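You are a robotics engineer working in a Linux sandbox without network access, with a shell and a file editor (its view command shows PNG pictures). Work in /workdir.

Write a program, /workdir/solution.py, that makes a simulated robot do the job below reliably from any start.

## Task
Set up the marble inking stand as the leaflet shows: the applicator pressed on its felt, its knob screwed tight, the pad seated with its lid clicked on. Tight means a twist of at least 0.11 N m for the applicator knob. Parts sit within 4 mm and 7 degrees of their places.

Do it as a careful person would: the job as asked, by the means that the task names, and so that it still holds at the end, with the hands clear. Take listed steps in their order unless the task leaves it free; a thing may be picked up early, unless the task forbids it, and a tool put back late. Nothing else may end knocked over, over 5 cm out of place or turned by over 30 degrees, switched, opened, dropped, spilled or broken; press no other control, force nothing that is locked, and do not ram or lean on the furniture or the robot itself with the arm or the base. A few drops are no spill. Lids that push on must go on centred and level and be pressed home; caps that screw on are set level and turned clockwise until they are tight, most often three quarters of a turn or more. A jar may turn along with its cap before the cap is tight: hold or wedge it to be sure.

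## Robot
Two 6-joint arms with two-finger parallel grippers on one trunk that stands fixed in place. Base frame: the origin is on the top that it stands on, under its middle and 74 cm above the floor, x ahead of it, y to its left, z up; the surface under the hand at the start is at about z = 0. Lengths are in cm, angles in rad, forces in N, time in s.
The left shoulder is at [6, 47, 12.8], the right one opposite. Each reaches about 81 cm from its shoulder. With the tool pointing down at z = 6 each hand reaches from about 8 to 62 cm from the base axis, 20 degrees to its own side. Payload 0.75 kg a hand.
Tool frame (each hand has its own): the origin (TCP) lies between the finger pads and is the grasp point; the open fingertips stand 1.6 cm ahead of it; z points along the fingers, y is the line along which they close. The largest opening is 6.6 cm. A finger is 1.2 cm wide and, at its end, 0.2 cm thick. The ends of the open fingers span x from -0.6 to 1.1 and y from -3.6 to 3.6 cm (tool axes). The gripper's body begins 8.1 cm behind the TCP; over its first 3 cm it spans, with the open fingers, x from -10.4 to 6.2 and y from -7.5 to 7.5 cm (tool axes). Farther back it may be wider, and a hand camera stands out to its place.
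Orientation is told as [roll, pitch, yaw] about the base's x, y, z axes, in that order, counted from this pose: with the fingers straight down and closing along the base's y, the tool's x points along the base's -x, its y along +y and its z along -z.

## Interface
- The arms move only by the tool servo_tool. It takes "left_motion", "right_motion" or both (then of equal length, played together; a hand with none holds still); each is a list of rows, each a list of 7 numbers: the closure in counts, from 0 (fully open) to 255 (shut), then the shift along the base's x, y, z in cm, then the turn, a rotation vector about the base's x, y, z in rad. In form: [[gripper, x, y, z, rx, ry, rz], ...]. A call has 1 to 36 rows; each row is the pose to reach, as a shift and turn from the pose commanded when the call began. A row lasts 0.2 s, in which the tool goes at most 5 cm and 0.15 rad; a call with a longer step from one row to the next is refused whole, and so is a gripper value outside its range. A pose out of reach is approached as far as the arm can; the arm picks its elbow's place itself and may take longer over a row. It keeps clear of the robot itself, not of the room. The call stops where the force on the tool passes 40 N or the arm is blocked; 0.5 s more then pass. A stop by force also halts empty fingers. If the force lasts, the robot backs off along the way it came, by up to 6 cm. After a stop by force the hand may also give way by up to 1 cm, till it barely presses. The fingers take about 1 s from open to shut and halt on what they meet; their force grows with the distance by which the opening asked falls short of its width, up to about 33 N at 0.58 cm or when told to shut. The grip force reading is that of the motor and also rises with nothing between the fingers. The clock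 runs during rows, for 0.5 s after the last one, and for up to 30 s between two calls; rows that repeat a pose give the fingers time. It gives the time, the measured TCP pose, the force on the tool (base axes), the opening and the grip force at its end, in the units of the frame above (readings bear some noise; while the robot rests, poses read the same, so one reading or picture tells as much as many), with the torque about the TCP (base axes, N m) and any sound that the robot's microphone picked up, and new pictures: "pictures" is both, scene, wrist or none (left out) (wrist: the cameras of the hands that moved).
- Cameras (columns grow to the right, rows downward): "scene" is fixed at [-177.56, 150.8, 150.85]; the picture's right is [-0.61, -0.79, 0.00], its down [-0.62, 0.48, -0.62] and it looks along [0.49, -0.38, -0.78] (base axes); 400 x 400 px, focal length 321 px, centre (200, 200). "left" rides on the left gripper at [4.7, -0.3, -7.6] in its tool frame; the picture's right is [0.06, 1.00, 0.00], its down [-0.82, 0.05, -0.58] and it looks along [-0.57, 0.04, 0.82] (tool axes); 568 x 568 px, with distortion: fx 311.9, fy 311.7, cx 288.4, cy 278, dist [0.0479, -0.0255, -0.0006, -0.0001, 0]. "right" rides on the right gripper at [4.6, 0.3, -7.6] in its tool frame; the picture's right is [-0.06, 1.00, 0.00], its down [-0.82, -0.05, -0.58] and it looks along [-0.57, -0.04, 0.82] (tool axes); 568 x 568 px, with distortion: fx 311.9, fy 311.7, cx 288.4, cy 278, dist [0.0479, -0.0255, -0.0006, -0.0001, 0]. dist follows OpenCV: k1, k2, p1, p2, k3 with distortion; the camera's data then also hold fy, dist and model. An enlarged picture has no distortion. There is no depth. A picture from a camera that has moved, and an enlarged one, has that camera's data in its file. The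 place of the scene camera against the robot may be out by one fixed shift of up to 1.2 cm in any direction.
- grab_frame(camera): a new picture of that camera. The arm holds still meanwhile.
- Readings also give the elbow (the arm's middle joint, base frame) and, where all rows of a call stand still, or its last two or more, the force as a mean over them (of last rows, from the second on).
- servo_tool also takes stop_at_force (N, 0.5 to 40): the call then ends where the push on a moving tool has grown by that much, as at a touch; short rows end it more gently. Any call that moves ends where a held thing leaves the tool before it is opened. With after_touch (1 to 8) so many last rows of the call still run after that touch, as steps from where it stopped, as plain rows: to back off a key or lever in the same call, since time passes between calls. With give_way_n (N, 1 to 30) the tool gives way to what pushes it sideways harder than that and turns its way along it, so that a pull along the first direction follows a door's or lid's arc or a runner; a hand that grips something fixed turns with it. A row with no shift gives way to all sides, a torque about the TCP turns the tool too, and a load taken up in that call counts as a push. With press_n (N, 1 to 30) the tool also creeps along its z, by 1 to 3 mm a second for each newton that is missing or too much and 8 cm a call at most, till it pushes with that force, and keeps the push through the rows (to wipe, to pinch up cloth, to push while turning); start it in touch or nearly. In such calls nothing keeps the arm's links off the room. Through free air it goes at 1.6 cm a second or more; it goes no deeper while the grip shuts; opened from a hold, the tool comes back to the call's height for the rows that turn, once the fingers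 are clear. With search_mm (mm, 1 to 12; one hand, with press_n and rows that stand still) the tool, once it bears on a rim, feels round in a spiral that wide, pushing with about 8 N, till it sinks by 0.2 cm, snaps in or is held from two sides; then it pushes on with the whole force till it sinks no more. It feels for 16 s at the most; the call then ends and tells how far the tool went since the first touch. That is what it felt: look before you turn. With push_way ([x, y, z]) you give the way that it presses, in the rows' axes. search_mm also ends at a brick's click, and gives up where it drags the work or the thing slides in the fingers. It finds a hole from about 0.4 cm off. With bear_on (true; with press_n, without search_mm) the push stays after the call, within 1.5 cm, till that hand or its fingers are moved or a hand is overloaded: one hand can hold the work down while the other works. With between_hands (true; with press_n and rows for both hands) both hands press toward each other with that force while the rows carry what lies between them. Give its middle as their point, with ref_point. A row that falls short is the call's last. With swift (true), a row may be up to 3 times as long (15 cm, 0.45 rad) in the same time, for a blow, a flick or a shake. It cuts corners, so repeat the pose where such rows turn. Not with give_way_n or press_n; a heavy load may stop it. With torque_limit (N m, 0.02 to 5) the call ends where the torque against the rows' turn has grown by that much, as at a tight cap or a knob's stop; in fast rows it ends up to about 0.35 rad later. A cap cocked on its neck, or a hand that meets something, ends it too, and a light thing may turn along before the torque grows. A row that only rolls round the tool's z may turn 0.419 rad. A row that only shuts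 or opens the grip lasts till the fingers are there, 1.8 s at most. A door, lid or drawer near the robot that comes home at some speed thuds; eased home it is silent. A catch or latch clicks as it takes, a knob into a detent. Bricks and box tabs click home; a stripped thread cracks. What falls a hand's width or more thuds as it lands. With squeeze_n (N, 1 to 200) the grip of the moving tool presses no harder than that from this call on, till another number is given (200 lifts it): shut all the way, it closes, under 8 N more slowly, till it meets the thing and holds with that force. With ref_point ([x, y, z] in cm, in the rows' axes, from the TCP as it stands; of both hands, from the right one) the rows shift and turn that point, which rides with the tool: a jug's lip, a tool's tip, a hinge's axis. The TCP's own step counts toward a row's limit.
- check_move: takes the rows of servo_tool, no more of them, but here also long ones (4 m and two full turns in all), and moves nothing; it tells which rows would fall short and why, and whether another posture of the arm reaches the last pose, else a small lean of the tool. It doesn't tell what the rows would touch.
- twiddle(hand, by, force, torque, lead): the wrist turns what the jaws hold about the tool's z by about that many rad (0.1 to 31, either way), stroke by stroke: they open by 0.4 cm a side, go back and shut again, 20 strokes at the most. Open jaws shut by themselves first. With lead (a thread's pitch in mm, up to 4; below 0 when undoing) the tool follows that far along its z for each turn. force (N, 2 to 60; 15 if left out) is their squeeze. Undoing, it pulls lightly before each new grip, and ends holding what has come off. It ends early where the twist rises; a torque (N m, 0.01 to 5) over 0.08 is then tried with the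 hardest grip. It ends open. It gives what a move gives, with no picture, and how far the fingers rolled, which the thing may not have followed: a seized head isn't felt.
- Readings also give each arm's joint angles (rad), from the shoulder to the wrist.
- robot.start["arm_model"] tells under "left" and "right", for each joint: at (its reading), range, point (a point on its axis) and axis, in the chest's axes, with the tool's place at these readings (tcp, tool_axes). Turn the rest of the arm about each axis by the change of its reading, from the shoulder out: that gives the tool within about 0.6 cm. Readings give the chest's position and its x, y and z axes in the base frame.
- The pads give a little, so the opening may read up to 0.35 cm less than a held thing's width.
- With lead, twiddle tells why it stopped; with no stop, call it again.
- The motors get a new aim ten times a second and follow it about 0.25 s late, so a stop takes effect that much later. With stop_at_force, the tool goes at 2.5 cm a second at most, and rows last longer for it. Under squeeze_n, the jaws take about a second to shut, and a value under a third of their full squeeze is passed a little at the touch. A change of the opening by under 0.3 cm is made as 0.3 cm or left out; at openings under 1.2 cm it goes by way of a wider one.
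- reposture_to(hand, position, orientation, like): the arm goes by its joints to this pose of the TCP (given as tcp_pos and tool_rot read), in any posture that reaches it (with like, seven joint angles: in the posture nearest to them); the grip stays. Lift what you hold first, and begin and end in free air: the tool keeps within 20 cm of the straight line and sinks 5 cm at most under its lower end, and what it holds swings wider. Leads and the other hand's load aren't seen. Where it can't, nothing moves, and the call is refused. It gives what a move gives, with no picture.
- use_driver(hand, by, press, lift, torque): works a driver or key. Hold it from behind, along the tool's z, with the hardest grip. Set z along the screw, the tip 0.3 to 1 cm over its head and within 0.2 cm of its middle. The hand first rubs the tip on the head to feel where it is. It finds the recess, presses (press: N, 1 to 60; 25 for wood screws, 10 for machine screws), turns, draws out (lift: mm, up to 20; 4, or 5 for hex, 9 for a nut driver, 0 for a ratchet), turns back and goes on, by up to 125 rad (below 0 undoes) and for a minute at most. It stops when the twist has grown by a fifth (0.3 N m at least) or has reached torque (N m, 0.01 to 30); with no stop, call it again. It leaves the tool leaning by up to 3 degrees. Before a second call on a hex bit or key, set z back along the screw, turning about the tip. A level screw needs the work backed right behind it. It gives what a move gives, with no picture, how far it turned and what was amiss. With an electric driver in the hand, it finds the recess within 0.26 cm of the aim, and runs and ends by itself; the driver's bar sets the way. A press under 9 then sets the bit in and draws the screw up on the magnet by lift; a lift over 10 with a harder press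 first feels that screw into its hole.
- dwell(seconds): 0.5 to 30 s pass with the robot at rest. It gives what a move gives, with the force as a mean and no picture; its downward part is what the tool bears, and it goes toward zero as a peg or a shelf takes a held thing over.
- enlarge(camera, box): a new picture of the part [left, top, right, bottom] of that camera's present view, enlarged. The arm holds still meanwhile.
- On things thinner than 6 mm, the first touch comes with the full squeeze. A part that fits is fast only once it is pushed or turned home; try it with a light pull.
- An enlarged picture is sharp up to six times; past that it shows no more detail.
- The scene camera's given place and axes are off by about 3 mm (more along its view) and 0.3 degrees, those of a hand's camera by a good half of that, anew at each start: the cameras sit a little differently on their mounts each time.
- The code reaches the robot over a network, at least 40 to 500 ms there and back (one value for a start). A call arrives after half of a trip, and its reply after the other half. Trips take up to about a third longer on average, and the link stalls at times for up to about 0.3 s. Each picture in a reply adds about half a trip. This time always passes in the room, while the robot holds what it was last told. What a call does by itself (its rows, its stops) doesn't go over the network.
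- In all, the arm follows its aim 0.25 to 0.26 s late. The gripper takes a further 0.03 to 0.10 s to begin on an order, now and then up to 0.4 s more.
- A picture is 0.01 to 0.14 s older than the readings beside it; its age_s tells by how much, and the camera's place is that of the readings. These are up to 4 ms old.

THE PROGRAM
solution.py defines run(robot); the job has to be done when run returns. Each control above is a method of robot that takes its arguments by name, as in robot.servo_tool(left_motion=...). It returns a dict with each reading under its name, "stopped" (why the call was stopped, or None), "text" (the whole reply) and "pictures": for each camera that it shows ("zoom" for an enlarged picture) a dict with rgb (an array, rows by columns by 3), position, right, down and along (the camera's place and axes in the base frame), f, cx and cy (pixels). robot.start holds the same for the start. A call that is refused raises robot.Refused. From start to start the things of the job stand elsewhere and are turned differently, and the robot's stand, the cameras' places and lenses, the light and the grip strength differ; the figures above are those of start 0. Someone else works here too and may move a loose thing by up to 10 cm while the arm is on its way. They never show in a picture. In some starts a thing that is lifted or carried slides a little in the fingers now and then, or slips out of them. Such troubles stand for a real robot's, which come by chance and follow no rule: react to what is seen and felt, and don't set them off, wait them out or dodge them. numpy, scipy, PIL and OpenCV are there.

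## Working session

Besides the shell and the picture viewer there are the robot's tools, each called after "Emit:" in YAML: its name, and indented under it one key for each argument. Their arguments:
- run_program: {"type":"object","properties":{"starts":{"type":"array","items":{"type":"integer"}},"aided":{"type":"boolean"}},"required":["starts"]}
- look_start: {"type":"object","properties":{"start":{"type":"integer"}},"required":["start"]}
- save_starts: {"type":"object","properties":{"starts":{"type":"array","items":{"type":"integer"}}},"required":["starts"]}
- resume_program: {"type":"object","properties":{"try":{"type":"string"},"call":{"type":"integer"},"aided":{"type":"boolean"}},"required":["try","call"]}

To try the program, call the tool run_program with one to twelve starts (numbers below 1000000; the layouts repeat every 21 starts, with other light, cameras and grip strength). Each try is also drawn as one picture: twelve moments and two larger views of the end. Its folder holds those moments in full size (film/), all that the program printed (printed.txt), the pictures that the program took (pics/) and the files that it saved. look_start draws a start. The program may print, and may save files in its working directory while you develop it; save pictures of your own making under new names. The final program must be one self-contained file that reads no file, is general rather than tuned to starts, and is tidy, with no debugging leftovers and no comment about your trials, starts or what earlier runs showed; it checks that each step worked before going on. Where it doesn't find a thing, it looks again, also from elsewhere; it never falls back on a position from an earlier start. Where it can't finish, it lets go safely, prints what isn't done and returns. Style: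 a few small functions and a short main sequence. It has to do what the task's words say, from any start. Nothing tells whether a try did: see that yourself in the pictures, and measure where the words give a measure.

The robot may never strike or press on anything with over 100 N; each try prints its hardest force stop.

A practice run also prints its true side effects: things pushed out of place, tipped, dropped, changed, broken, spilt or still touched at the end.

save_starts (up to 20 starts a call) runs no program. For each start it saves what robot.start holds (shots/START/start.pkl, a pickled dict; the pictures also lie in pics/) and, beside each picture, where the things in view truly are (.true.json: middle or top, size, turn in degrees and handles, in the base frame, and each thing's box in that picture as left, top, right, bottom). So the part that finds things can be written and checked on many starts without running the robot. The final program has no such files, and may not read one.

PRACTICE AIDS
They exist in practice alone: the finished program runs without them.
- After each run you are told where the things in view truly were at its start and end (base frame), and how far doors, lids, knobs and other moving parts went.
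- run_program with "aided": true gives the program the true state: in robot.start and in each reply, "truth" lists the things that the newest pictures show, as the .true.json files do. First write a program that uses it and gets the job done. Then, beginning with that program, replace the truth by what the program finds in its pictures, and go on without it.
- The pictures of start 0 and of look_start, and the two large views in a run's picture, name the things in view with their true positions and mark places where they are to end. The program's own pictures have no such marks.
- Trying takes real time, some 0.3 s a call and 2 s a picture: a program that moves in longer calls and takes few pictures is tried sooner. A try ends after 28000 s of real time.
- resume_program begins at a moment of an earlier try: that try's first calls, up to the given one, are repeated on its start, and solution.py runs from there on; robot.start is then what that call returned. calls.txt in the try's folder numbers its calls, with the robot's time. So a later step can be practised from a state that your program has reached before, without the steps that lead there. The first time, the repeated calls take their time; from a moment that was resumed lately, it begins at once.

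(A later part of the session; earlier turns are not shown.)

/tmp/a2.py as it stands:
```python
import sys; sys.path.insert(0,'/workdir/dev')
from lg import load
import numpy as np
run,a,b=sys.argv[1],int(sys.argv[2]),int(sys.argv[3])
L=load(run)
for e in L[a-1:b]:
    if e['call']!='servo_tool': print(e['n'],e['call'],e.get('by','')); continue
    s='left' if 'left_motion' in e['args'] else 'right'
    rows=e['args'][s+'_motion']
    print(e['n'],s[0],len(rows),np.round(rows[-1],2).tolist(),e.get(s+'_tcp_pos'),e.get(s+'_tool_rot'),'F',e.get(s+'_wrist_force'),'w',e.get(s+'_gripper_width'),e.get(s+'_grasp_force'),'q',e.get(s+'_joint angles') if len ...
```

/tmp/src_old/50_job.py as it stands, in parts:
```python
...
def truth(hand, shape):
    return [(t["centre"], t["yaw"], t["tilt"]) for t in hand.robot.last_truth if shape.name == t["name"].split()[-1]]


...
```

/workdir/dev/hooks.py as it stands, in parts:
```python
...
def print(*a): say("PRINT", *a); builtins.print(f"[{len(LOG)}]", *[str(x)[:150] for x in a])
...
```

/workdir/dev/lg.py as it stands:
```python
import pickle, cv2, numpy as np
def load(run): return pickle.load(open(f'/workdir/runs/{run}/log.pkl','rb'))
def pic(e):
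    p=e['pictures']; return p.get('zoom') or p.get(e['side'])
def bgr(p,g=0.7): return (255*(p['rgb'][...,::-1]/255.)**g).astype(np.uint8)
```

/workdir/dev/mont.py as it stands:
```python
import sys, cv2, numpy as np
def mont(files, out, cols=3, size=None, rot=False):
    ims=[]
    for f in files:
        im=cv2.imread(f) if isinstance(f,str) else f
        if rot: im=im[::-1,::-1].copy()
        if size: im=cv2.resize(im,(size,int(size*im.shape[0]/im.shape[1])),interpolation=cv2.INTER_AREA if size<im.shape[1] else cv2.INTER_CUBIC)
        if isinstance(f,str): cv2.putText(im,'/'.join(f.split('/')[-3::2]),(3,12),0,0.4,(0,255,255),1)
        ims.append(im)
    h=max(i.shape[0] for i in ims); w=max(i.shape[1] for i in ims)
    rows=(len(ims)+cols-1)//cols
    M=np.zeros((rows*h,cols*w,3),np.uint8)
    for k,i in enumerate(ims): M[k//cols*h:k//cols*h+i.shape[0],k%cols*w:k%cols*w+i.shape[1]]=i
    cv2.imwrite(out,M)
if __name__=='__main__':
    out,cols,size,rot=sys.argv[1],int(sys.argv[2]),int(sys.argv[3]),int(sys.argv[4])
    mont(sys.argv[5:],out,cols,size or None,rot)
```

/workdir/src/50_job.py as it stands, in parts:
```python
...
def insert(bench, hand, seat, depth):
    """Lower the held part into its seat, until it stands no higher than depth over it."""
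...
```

View /tmp/m.png

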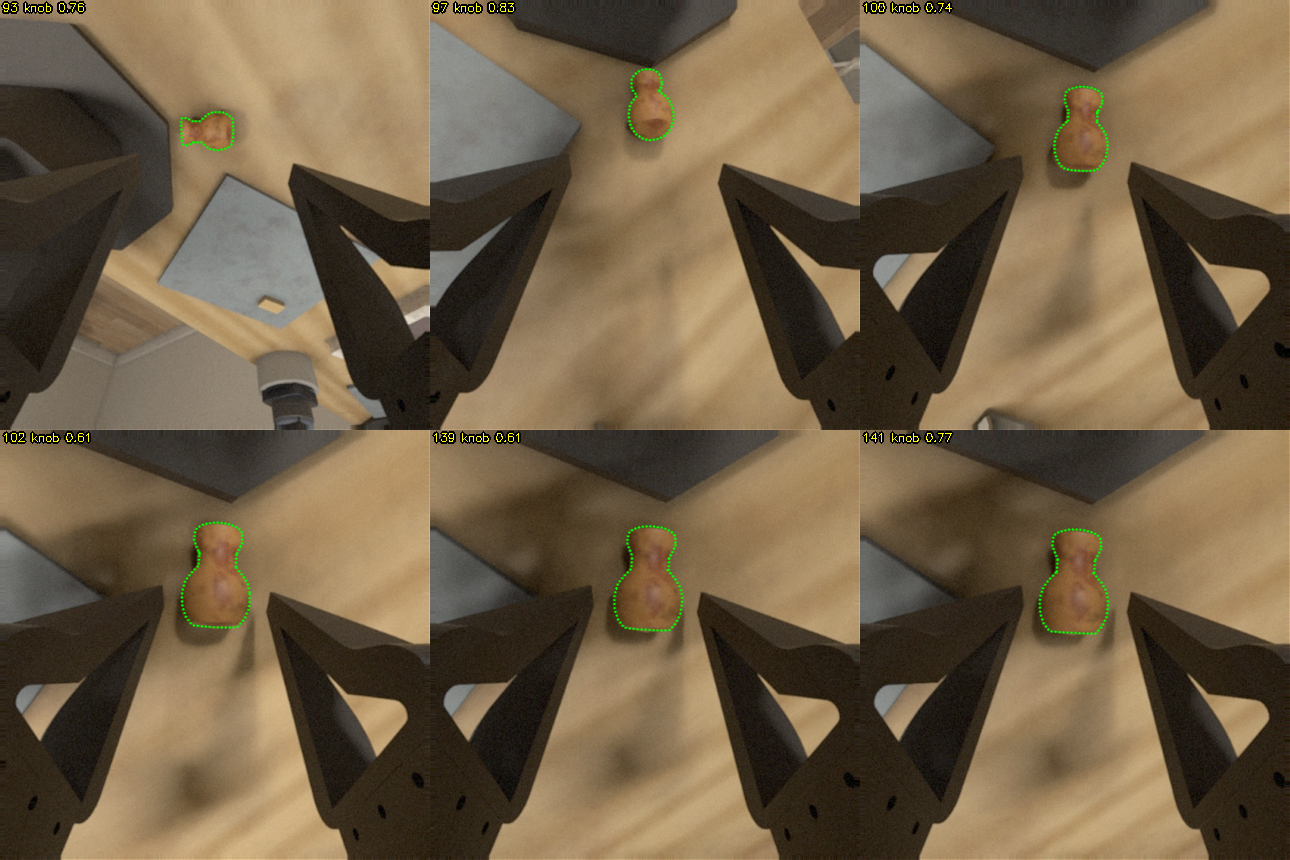

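```bash
cd /workdir; for s in 0 2 4 5; do echo == $s; grep "hold\|left the tool" runs/021_start$s/out.txt | cut -c1-130 | head -34; done
```

```text
== 0
[39]    hold felt [ 1.7 -1.3  1.7 -0.8 -0.6 -0.2] su 0.79/0.74 w 3.36 tips [-5.3  0.1 -3. ]
[76]    hold block [ 0.6 -1.2 -0.1  0.4  0.1  0.4] su 0.81/0.81 w 3.51 tips [-4.9 -0.3  8.8]
[80]    hold block [-0.4 -0.6 -2.6 -1.7  1.8  0.1] su 0.77/0.81 w 3.49 tips [-4.9 -0.  11.3]
[92]    hold block [ 0.1 -0.  -0.1 -0.   0.   0.2] su 0.68/0.82 w 3.49 tips [-5.1 -0.2 12. ]
[100]    hold block [-0.  -0.  -0.  -0.1  0.  -0. ] su 0.69/0.82 w 3.49 tips [-5.1 -0.2 12.1]
[130]    hold knob [-0.6  0.3  0.7 -1.4  0.8 -0. ] su 0.68/0.72 w 2.65 tips [ 5.8 -0.5 22.6]
[136]    hold knob [-0.1  0.  -0.  -0.   0.2 -0. ] su 0.69/0.73 w 2.65 tips [ 5.5 -0.7 22.7]
[139]    hold knob [ 0.  -0.  -0.  -0.1  0.3 -0. ] su 0.69/0.73 w 2.65 tips [ 5.3 -0.7 22.8]
[160]    hold knob [ 0.9  0.6  3.2 -1.3  0.7  0. ] su 0.85/0.64 w 2.65 tips [ 4.2  0.2 13.5]
[164]    hold knob [ 1.2  0.4 -1.9  0.8  1.   0. ] su 1.00/0.63 w 2.65 tips [ 2.8  0.  15.5]
[308]    hold pad [ 0.1  0.7  0.5  0.3 -0.4 -0.1] su 0.85/0.80 w 5.08 tips [4.5 0.1 7.8]
[348]    hold lid [ 0.5 -0.7  0.4  0.1 -0.2  0.1] su 0.98/0.89 w 5.1 tips [-4.8  0.1  4.6]
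[352]    hold lid [-0.4  0.  -3.3  0.3  1.9 -0.2] su 0.98/0.92 w 5.1 tips [-4.6  0.1  7.7]
== 2
[31]    hold felt [-1.  -0.2  1.3  0.3  0.9  0.3] su 0.82/0.76 w 3.38 tips [ 5.2 -0.  -2.2]
[34]    hold felt [ 0.1  0.2  0.2 -0.1 -0.  -0.6] su 0.58/0.76 w 3.38 tips [ 5.1 -0.1 -2.4]
[38]    hold felt [-0.1 -0.1 -0.1  0.3  0.1  0. ] su 0.54/0.77 w 3.38 tips [ 5.2 -0.1 -2.3]
[42]    hold felt [-0.3  0.1 -2.5 -0.3 -2.  -0.5] su 0.53/0.75 w 3.38 tips [ 5.5 -0.1  0. ]
[46]    hold felt [ 0.3 -0.   0.6  0.6 -0.8  0.3] su 0.61/0.76 w 3.38 tips [ 5.2 -0.1 -0.6]
[50]    hold felt [ 0.  -0.1  0.1 -0.3 -0.1  0.2] su 0.61/0.77 w 3.38 tips [ 5.2 -0.  -0.7]
[54]    hold felt [ 0.  -0.1  0.1 -0.1 -0.1  0.1] su 0.60/0.76 w 3.38 tips [ 5.2  0.  -0.8]
[77]   HEARD None STOP stopped in row 5 (left hand): the held thing left the tool; the commanded pose is now the measured one
[77] PRINT block: the left arm was stopped: stopped in row 5 (left hand): the held thing left the tool; the commanded pose is now 
[108]    hold block [ 0.5 -0.3  2.3 -0.4 -0.4  0.2] su 0.76/0.81 w 3.51 tips [3.9 0.1 5.9]
[111]    hold block [ 0.3  0.2 -3.1  0.3 -2.1  0.2] su 0.75/0.82 w 3.51 tips [ 3.9 -0.   8.9]
[150]    hold knob [-0.4  0.9 -1.1 -0.3 -0.3 -0. ] su 0.84/0.70 w 2.68 tips [ 8.4  0.1 29.1]
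[184]    hold knob [ 1.6 -1.7  0.3 -1.6 -1.   0. ] su 0.67/0.73 w 2.68 tips [ 5.7 -0.4 21.1]
[219]    hold knob [ 1.2  0.4  1.3  0.7 -0.8  0. ] su 0.88/0.64 w 2.65 tips [-0.3 -4.6 15.2]
[226]    hold knob [ 0.4 -0.2  2.3  0.1 -0.9  0. ] su 1.00/0.60 w 2.6 tips [-0.3 -3.8 12. ]
[341]    hold pad [ 0.3  0.4  0.6  0.1 -0.1 -0.2] su 0.86/0.84 w 5.12 tips [-3.7  0.3  7.8]
[345]    hold pad [-0.2 -0.  -4.7 -0.3  2.7 -0.4] su 0.84/0.85 w 5.1 tips [-4.1  0.2 12.3]
[349]    hold pad [ 1.1 -0.4 -0.9 -0.5  1.4 -0.5] su 0.79/0.85 w 5.1 tips [-5.5  0.4 13.1]
[375]    hold lid [-0.7 -1.1  0.1 -0.3  0.1 -0.2] su 0.91/0.88 w 5.12 tips [ 5.2 -0.1  4. ]
== 4
[29]    hold felt [-0.5 -0.3  1.5 -0.1  0.2 -0.2] su 0.67/0.75 w 3.36 tips [ 5.1  0.1 -2.9]
[60]    hold block [-0.4  0.1  0.2  0.3  1.2 -0.1] su 0.79/0.80 w 3.49 tips [3.8 0.  8. ]
[144]    hold knob [-2.8  0.8 -1.   1.   0.6 -0. ] su 0.69/0.74 w 2.62 tips [ 7.2  1.7 24.5]
[147]    hold knob [-1.  -0.3  0.3 -3.1  6.9 -0. ] su 0.71/0.73 w 2.62 tips [ 5.3  0.7 25.1]
[176]    hold knob [ 0.3  0.3  0.3  1.1 -1.1  0. ] su 0.79/0.64 w 2.65 tips [ 0.   4.2 16. ]
[179]    hold knob [-0.1 -0.2  1.7 -3.   0.1  0. ] su 0.92/0.62 w 2.65 tips [ 0.1  3.7 14.5]
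[279]    hold pad [ 0.6 -1.6  0.3 -1.1  0.5  0.2] su 0.84/0.81 w 5.08 tips [-4.7  0.4  6.6]
[283]    hold pad [-1.2  0.2  0.7  0.  -1.2  0.5] su 0.76/0.81 w 5.08 tips [-3.4  0.3  5.9]
[316]    hold lid [-0.4 -0.5  0.3 -0.7  0.   0.1] su 0.92/0.85 w 5.11 tips [ 4.3 -0.1  3.3]
== 5
[27]    hold felt [-0.2  0.7  1.6  0.1 -0.9 -0.2] su 0.69/0.75 w 3.38 tips [ 3.9  0.1 -4. ]
[102]    hold felt [-0.7  0.4  1.9 -0.2 -0.2 -0.2] su 0.70/0.75 w 3.36 tips [ 5.8  0.1 -3.6]
[110]    hold felt [ 0.1  0.  -0.2  0.   0.4 -0.3] su 0.67/0.75 w 3.36 tips [ 6.1 -0.  -3. ]
[114]    hold felt [ 0.1 -0.  -0.  -0.3  0.2 -0. ] su 0.70/0.75 w 3.36 tips [ 5.9  0.  -2.9]
[118]    hold felt [ 0.1  0.  -0.1 -0.1  0.2 -0. ] su 0.67/0.75 w 3.36 tips [ 5.9  0.  -2.8]
[122]    hold felt [ 0.1  0.   0.1 -0.  -0.1  0. ] su 0.70/0.75 w 3.36 tips [ 5.8  0.  -2.8]
[126]    hold felt [ 0.1 -0.  -0.1 -0.1  0.1 -0.1] su 0.66/0.75 w 3.36 tips [ 5.7  0.  -2.7]
[130]    hold felt [ 0.1 -0.  -0.1  0.1  0.   0. ] su 0.67/0.75 w 3.36 tips [ 5.7  0.  -2.7]
[134]    hold felt [ 0.1 -0.   0.  -0.  -0.   0. ] su 0.67/0.75 w 3.36 tips [ 5.6  0.  -2.7]
[146]    hold felt [ 0.1  0.   0.  -0.3  0.1  0. ] su 0.69/0.74 w 3.36 tips [ 5.3 -0.  -2.8]
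[150]    hold felt [ 0.1 -0.  -0.1 -0.2  0.1 -0. ] su 0.70/0.75 w 3.36 tips [ 5.2  0.  -2.7]
[176]    hold felt [-0.9 -0.7  2.3 -0.3 -0.4 -0.3] su 0.69/0.75 w 3.36 tips [ 4.4  0.1 -3.5]
[180]    hold felt [ 2.5  2.   6.6 -1.5 -7.7  1.8] su 0.75/0.73 w 3.36 tips [  0.5  -1.6 -10.3]
[184]    hold felt [-3.2 -1.6 -6.2  2.   7.7 -1.6] su 0.82/0.75 w 3.36 tips [ 4.2 -0.1 -3.6]
[251]    hold felt [ 0.5 -0.9  0.9 -0.3 -0.3 -0.3] su 0.66/0.75 w 3.36 tips [-4.9 -0.1 -3.3]
[255]    hold felt [ 0.  -0.2 -0.2  0.3 -0.6 -0.3] su 0.66/0.75 w 3.36 tips [-5.  0. -3.]
[259]    hold felt [-0.1  0.  -0.1 -0.2 -0.1  0. ] su 0.65/0.75 w 3.36 tips [-4.9  0.  -2.9]
[263]    hold felt [-0.   0.1 -0.2 -0.2 -0.2 -0. ] su 0.65/0.75 w 3.36 tips [-4.9 -0.  -2.7]
[267]    hold felt [-0.1 -0.   0.1 -0.2  0.2  0. ] su 0.70/0.75 w 3.36 tips [-4.8  0.  -2.9]
[271]    hold felt [-0.1  0.  -0.1  0.2 -0.2 -0. ] su 0.67/0.75 w 3.36 tips [-4.8 -0.  -2.8]
[275]    hold felt [-0.1 -0.   0.  -0.3  0.2  0. ] su 0.70/0.75 w 3.36 tips [-4.7  0.  -2.8]
```

```bash
cd /workdir; cat > /tmp/a3.py <<'E'
import sys; sys.path.insert(0,'/workdir/dev')
from lg import load
L=load('021_start5')
k=0
for e in L:
    if 'reach' in e.get('text','') and k<2:
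        k+=1; print(e['n'], e['text'][:500].replace('\n',' | '))
L=load('021_start0')
k=0
for e in L:
    if 'its end' in e.get('text','') and k<1:
        k+=1; print(e['n'], e['text'][:500].replace('\n',' | '))
E
python3 /tmp/a3.py; python3 /tmp/a2.py 021_start9 40 54 | cut -c1-200; python3 dev/show.py 021_start1 30 33 35 39 51 58 size=430 cols=3
```

```text
30 t: 73.6 | left_tcp_pos: [24.45, -8.01, 7.14] | left_tool_rot: [-0.01, -0.049, 2.751] | left_wrist_force: [-1.9, 6.9, 0.0] | left_moment: [-0.05, -0.07, 0.01] | left_gripper_width: 3.38 | left_grasp_force: 4.1 | left_joint angles: [1.237, 1.094, 0.0, 0.281, 0.03, 1.806, -2.29] | left_elbow: [15.6, 19.2, 21.31] | left hand out of reach, approached as far as the arm can: row 5 (row 5: the arm is stretched; short by 0.4 cm and 0.0 rad) | right_tcp_pos: [24.05, -30.12, 22.16] | right_tool_rot: [-0.011, -0.002, 0.002] | righ
34 t: 80.1 | left_tcp_pos: [24.25, -8.8, 7.62] | left_tool_rot: [0.017, -0.023, 2.749] | left_wrist_force: [-1.1, 3.3, 0.4] | left_moment: [-0.11, -0.11, -0.01] | left_gripper_width: 3.38 | left_grasp_force: 3.9 | left_joint angles: [1.244, 1.105, 0.0, 0.244, 0.03, 1.794, -2.285] | left_elbow: [15.4, 19.09, 21.01] | left hand out of reach, approached as far as the arm can: row 9 (row 9: the arm is stretched; short by 1.4 cm and 0.0 rad) | right_tcp_pos: [24.06, -30.13, 22.17] | right_tool_rot: [-0.011, -0.004, 0.002] | ri
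140 t: 291.9 | left_tcp_pos: [24.87, 2.08, 10.0] | left_tool_rot: [0.199, -1.024, -1.452] | left_wrist_force: [-1.2, 2.0, 2.0] | left_moment: [0.15, 0.03, 0.01] | left_gripper_width: 2.65 | left_grasp_force: 33.0 | left_joint angles: [1.148, 0.154, 0.0, 2.208, 2.906, 0.262, -3.072] | left_elbow: [10.31, 37.41, 41.5] | left hand out of reach, approached as far as the arm can: row 7 (row 7: joint 6 at its end (1 is at the shoulder); short by 0.7 cm and 0.017 rad) | right_tcp_pos: [23.97, -30.11, 22.19] | right_tool_rot: [-
40 r 3 [255.0, 0.0, 0.0, 0.0, 0.0, 0.0, 0.0] [20.62, -19.65, 2.96] [-0.025, -0.004, 1.466] F [0.6, 1.2, 2.8] w 3.37 5.4 q 
41 r 5 [255.0, 0.0, 0.0, 5.0, 0.0, 0.0, 0.0] [20.52, -19.99, 7.09] [-0.019, 0.019, 1.466] F [0.0, 1.2, -3.7] w 3.37 5.5 q 
42 grab_frame check_hold
43 r 36 [255.0, -4.87, 22.92, 2.24, 0.03, 0.03, -1.98] [15.78, 3.16, 9.52] [-0.012, -0.003, -0.508] F [0.5, -3.1, 0.1] w 3.37 5.4 q 
44 r 8 [255.0, -2.2, 2.86, -1.05, -0.0, 0.01, -0.34] [13.78, 6.05, 8.4] [-0.016, -0.005, -0.852] F [-1.9, -9.9, -0.7] w 3.37 5.2 q 
45 r 8 [255.0, 5.96, 5.24, -1.03, 0.0, 0.0, 0.0] [18.28, 10.18, 7.28] [-0.015, -0.003, -0.856] F [-1.2, -5.3, 0.2] w 3.37 5.7 q 
46 grab_frame check_hold
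47 r 16 [255.0, -6.03, -5.27, -2.88, -0.01, -0.03, 0.0] [12.24, 4.89, 4.93] [0.005, -0.024, -0.85] F [-0.2, 0.2, 2.4] w 3.37 5.1 q 
48 grab_frame miss_of
49 r 10 [255.0, 6.58, 6.2, 3.49, 0.01, -0.0, 0.0] [17.96, 10.37, 7.98] [0.012, -0.021, -0.844] F [-1.0, -4.2, 1.3] w 3.37 5.3 q 
50 grab_frame check_hold
51 r 16 [255.0, -5.98, -5.32, -4.66, 0.0, -0.0, -0.0] [11.95, 4.93, 3.85] [0.017, -0.019, -0.843] F [0.3, 0.2, 2.3] w 3.37 5.4 q 
52 grab_frame miss_of
53 r 11 [255.0, 6.85, 6.16, 4.71, 0.0, -0.0, -0.0] [18.03, 10.39, 8.14] [0.017, -0.019, -0.85] F [-0.1, 0.1, -0.2] w 0.36 0.1 q 
54 r 3 [183.0, 0.0, 0.0, 0.0, 0.0, 0.0, 0.0] [18.03, 10.39, 8.13] [0.017, -0.019, -0.85] F [-0.6, -0.4, 0.8] w 1.91 0.1 q 
```

View /tmp/m.png

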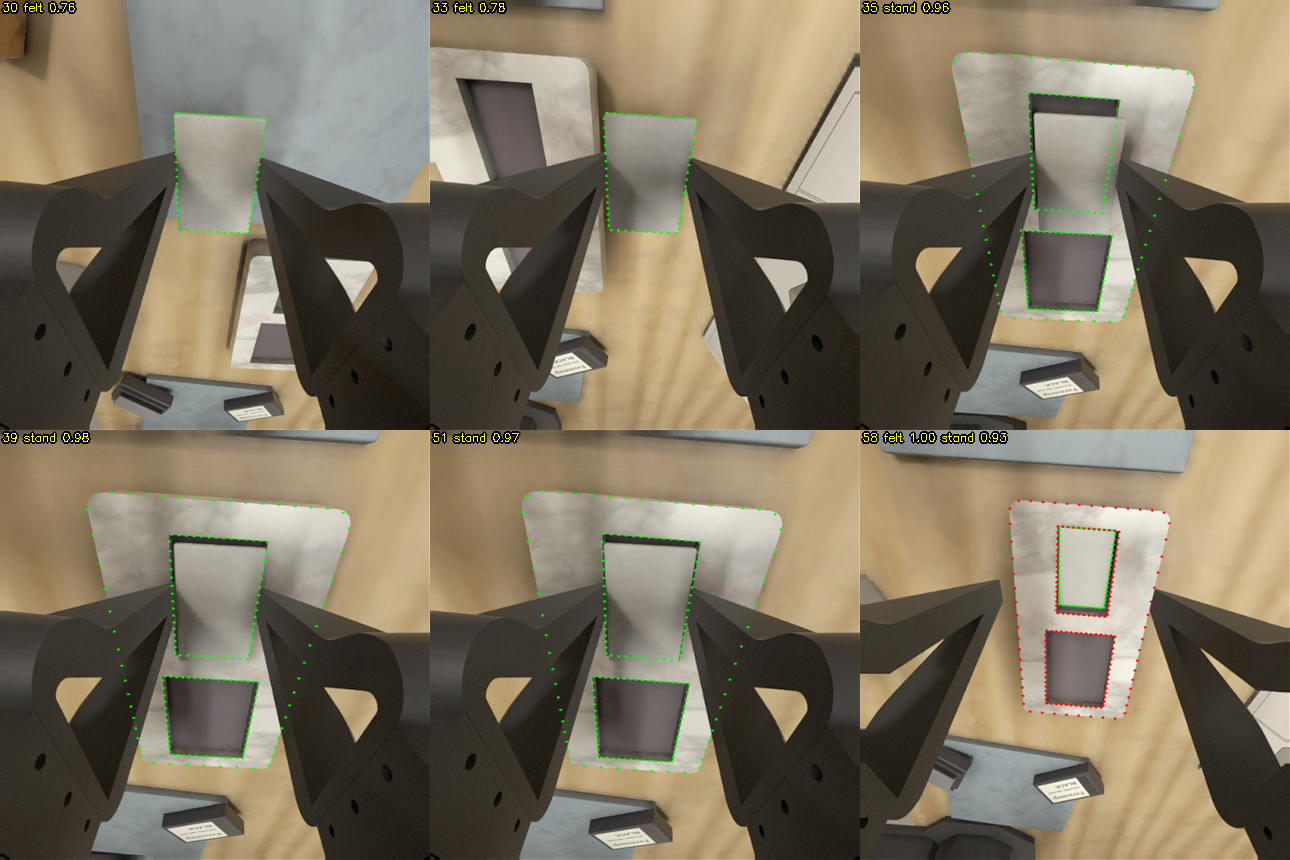

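```bash
cd /workdir
head -3 runs/021_start0/out.txt; python3 /tmp/a2.py 021_start5 47 62 | cut -c1-200; python3 dev/show.py 021_start9 2 4 8 10 15 27 size=430 cols=3
```

```text
[12] survey {'stand': [16.9, 0.5], 'lid': [1.1, -16.6], 'pad': [26.0, -36.9], 'block': [26.3, 25.7], 'felt': [15.5, 18.7], 'knob': [19.3, 35.5]}
[14] stand left False 0.42/0.89
[14] PRINT felt: the stand is not to be seen
47 grab_frame check_hold
48 l 16 [255.0, 2.99, 7.42, -4.63, 0.0, -0.0, -0.0] [27.23, -1.54, 3.68] [0.012, -0.005, 2.758] F [0.9, -1.0, 13.8] w 3.38 4.3 q 
49 grab_frame miss_of
50 l 11 [255.0, -3.49, -8.76, 4.64, -0.0, 0.0, -0.0] [24.17, -8.82, 7.39] [0.005, -0.012, 2.751] F [-1.1, 5.3, 0.1] w 3.38 4.0 q 
51 grab_frame check_hold
52 l 16 [255.0, 3.01, 7.42, -4.61, -0.0, 0.0, -0.0] [27.41, -1.41, 3.71] [0.019, -0.004, 2.758] F [1.0, 0.8, 13.7] w 3.38 4.8 q 
53 grab_frame miss_of
54 l 11 [255.0, -3.61, -8.85, 4.65, -0.0, 0.0, -0.0] [23.99, -9.0, 7.22] [0.012, -0.012, 2.75] F [-1.8, 7.3, -0.5] w 3.38 4.5 q 
55 grab_frame check_hold
56 l 16 [255.0, 3.01, 7.42, -4.66, -0.0, 0.0, 0.0] [27.09, -1.68, 3.7] [0.019, -0.004, 2.756] F [-1.3, 2.0, 12.4] w 3.38 4.4 q 
57 grab_frame miss_of
58 l 11 [255.0, -3.38, -8.67, 4.66, -0.0, 0.0, -0.0] [24.02, -9.13, 7.26] [0.016, -0.009, 2.751] F [-1.2, 3.1, 1.3] w 3.38 4.0 q 
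59 grab_frame check_hold
60 l 16 [255.0, 3.0, 7.41, -4.68, -0.0, 0.0, -0.0] [27.02, -1.73, 3.7] [0.026, 0.002, 2.754] F [1.0, -0.9, 14.6] w 3.38 4.6 q 
61 grab_frame miss_of
62 l 11 [255.0, -3.34, -8.63, 4.7, 0.0, 0.0, 0.0] [23.98, -9.04, 7.27] [0.016, -0.018, 2.747] F [-1.3, 3.8, -0.3] w 3.38 4.3 q 
```

View /tmp/m.png

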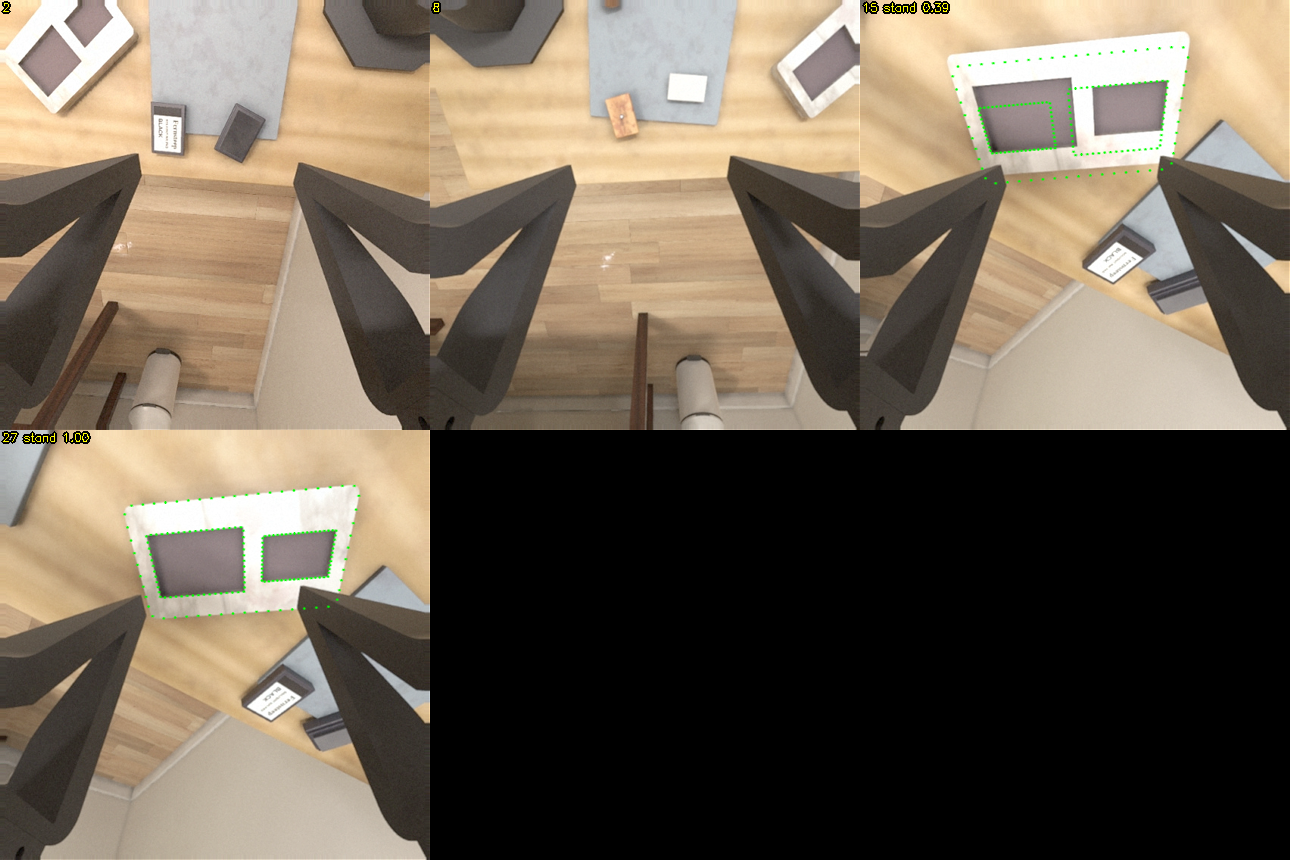

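```bash
cd /workdir; grep -h INSPECT runs/02[01]_start*/out.txt | cut -c1-120; cat dev/dv.py dev/lg.py; ls shots | head -30 | tr '\n' ' '; ls shots/0 shots/0/pics; python3 -c "
import json;print(json.load(open('/workdir/shots/0/pics/000_scene.true.json')))" | cut -c1-1500
```

```text
[46] INSPECT felt [ 0.6 -1.4 -3.2] [ 0.5  1.9 -0.5] su 0.91/1.00 true [-0.2 -2.2  0.  -1.   0. ]
[96] INSPECT block [ 0.2  0.5 -0.3] [-0.1  2.   0.9] su 0.91/1.00 true [ 0.1  0.7 -0.5  1.   0. ]
[218] INSPECT knob [ 0.5  0.7 -1.1] [-0.2 -0.6  0.1] su 0.69/1.00 true [ 0.8 -0.1  0.5 10.   0. ]
[253] INSPECT pad [ 1.2 -0.1 -1.6] [-0.7 -3.   0.5] su 0.85/1.00 true [ 1.   0.4 -0.   0.   0. ]
[292] INSPECT lid [ 0.6  1.  -0.8] [-0.1 -0.4  0. ] su 0.97/1.00 true [1.  0.4 0.5 0.  0. ]
[62] INSPECT felt [ 0.3  1.6 -3.6] [-0.1 -0.4 -0.2] su 0.78/1.00 true [-1.1  1.7  0.   0.   0. ]
[114] INSPECT block [-0.3  1.  -0.2] [0.  1.  0.2] su 0.87/1.00 true [-0.4  0.5 -0.5  0.   0. ]
[261] INSPECT knob [ 0.3 -0.9 -2.1] [-0.5 -1.2  0.4] su 0.47/1.00 true [ -0.4   0.5   0.5 -13.    0. ]
[294] INSPECT knob [ 0.7 -0.1  0.7] [-1.3 -0.4  0. ] su 0.85/1.00 true [  0.5   0.1   0.5 -18.    0. ]
[334] INSPECT pad [-0.  -0.3 -0. ] [-0.3  0.8 -0. ] su 1.00/1.00 true [-1.2 -0.3  0.   0.   0. ]
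[390] INSPECT lid [-0.2 -0.1 -0.7] [ 0.5 -0.3  0.3] su 0.89/1.00 true [0.1 0.3 0.5 0.  0. ]
[58] INSPECT felt [-2.  -0.6  1.5] [ 0.  -7.7 -0.2] su 1.00/1.00 true [-3. -1.  3.  0.  8.]
[204] INSPECT felt [-0.3 -0.7 -1.9] [ 0.1 -0.3  0.7] su 1.00/1.00 true [-1.  -0.2  0.   0.   0. ]
[240] INSPECT block [-1.2  0.4  0.3] [0.1 1.2 0.1] su 0.89/1.00 true [-1.   0.8 -0.5  0.   0. ]
[61] INSPECT felt [ 0.9 -0.7 -2.5] [-0.   0.2  0.5] su 1.00/1.00 true [ 0.7 -0.5  0.   0.   0. ]
[134] INSPECT block [-0.5 -0.3 -0.5] [ 0.3 -1.7  0.1] su 0.90/1.00 true [-0.7 -0.9 -0.5  0.   0. ]
[319] INSPECT knob [-0.1 -0.4 -0.4] [1.6 0.2 0.5] su 0.82/1.00 true [-0.5 -0.3  0.5 77.   0. ]
[362] INSPECT pad [ 2.4  0.2 -0.8] [-0.6  1.3  0.2] su 0.78/1.00 true [1.2 0.5 0.  1.  0. ]
[395] INSPECT lid [-0.1  0.8 -0.7] [-0.2  1.4  0.1] su 0.94/1.00 true [0.3 1.  0.5 0.  0. ]
[44] INSPECT felt [ 1.1 -0.9 -2.9] [0.3 1.9 0.7] su 1.00/1.00 true [ 0.2 -1.6  0.   1.   0. ]
[90] INSPECT block [-0.5  1.1 -0.5] [-1.1 -0.9  0.2] su 0.81/1.00 true [-0.1  0.6 -0.5  0.   0. ]
[261] INSPECT knob [ 0.9  1.2 -0.4] [ 1.1 -1.   0.2] su 0.63/1.00 true [  0.5  -0.7   0.5 -70.    0. ]
[301] INSPECT pad [ 0.4 -0.2  0.6] [-0.3  0.  -0. ] su 0.79/1.00 true [ 0.7 -0.4  0.   0.   0. ]
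[336] INSPECT lid [-0.2 -0.3 -0.5] [-0.3  0.9  0.3] su 0.93/1.00 true [-0.3 -0.   0.5  0.   0. ]
import sys, glob, pickle, os, time
sys.path.insert(0,'/workdir/dev')
for _f in sorted(glob.glob('/workdir/src/*.py')): exec(compile(open(_f).read(), _f, 'exec'))
from lg import load, pic, bgr
from mont import mont
np.set_printoptions(precision=2,suppress=True,linewidth=200)
NAMES={'white blending felt':FELT,'applicator block':BLOCK,'applicator knob':KNOB,'small solvent pad':PAD,'solvent pad lid':LID,'marble inking stand':STAND}
RUNS={s:(f'009_start{s}' if s<10 and s!=2 else f'010_start{s}') for s in range(20)}
def tool_of(e,side=None):
    side=side or e['side']; T=shift(*e[side+'_tcp_pos']); T[:3,:3]=Rotation.from_euler('xyz',e[side+'_tool_rot']).as_matrix(); return T@DOWN
def picture_of(e,mount=np.zeros(3)): return Picture(pic(e),tool_of(e),e[e['side']+'_gripper_width'],mount)
def truth_pose(t):
    T=shift(*t['centre'])@turn(z=math.radians(t['yaw']))
    if 'knob' in t['name'] and t['tilt']>45: T=T@turn(y=math.radians(t['tilt']))
    return T@shift(z=-t['size'][2]/2)
def overlay(p,things,crop=None,size=300,gamma=0.7):
    im=(255*(p.rgb[...,::-1]/255.)**gamma).astype(np.uint8)
    if crop is None:
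        q=np.vstack([p.pixels(place(things[0][1],c)) for c in things[0][0].pieces]); c=(q.min(0)+q.max(0))/2; h=(q.max(0)-q.min(0)).max()/2+14
    else: c,h=np.array(crop[:2],float),crop[2]
    k=size/(2*h); M=np.array([[k,0,size/2-k*c[0]],[0,k,size/2-k*c[1]]])
    im=cv2.warpAffine(im,M,(size,size),flags=cv2.INTER_CUBIC)
    for j,(sh,T) in enumerate(things):
        for u in p.pixels(place(T,outline(p,sh,T)[0]))[::2]:
            cv2.circle(im,tuple(int(x) for x in np.clip((M@[*u,1])*16,-1e5,1e5)),10,[(0,255,0),(0,0,255),(255,0,255),(255,255,0)][j%4],-1,cv2.LINE_AA,4)
    return im
def label(im,s): cv2.putText(im,s,(2,11),0,0.38,(0,0,0),3); cv2.putText(im,s,(2,11),0,0.38,(0,255,255),1); return im
import pickle, cv2, numpy as np
def load(run): return pickle.load(open(f'/workdir/runs/{run}/log.pkl','rb'))
def pic(e):
    p=e['pictures']; return p.get('zoom') or p.get(e['side'])
def bgr(p,g=0.7): return (255*(p['rgb'][...,::-1]/255.)**g).astype(np.uint8)
0 1 10 11 12 13 14 15 16 17 18 19 2 3 4 5 6 7 8 9 shots/0:
pics
start.pkl

shots/0/pics:
000_left.json
000_left.png
000_left.true.json
000_right.json
000_right.png
000_right.true.json
000_scene.json
000_scene.png
000_scene.true.json
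{'time_s': 0.0, 'things': [{'name': 'marble inking stand', 'centre': [20.6, 0.4, 1.1], 'size': [17.6, 9.6, 2.1], 'yaw': 18.0, 'tilt': 0, 'foot_top_z': [0.0, 2.1], 'box': [186, 74, 209, 88]}, {'name': 'applicator block', 'centre': [27.2, 25.8, 2.3], 'size': [5.6, 3.6, 3.0], 'yaw': -1.0, 'tilt': 0, 'foot_top_z': [0.8, 3.8], 'box': [164, 84, 172, 90]}, {'name': 'small solvent pad', 'centre': [26.5, -38.2, 1.2], 'size': [7.6, 5.2, 2.3], 'yaw': 126.0, 'tilt': 0, 'foot_top_z': [0.0, 2.3], 'box': [223, 60, 231, 67]}, {'name': 'solvent pad lid', 'centre': [1.1, -17.6, 0.7], 'size': [7.6, 5.2, 1.3], 'yaw': -177.0, 'tilt': 0, 'foot_top_z': [0.0, 1.3], 'box': [223, 80, 234, 88]}, {'name': 'craft foil roll', 'centre': [68.0, -53.0, 7.5], 'size': [6.2, 5.9, 15.0], 'yaw': 90.0, 'tilt': 0, 'foot_top_z': [0.0, 15.0], 'box': [208, 25, 214, 44]}, {'name': 'applicator parts board', 'centre': [20.0, 24.1, 0.8], 'size': [20.0, 18.0, 1.6], 'yaw': -76.0, 'tilt': 0, 'foot_top_z': [0.0, 1.6], 'box': [164, 82, 191, 101]}, {'name': 'solvent pad board', 'centre': [17.3, -23.3, 0.4], 'size': [20.0, 18.0, 0.8], 'yaw': -76.0, 'tilt': 0, 'foot_top_z': [0.0, 0.8], 'box': [206, 66, 236, 83]}, {'name': 'inking leaflet', 'centre': [48.8, 6.3, 13.3], 'size': [42.0, 19.3, 26.5], 'yaw': -76.0, 'tilt': 0, 'foot_top_z': [0.0, 26.5], 'box': [149, 29, 196, 84]}]}
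```

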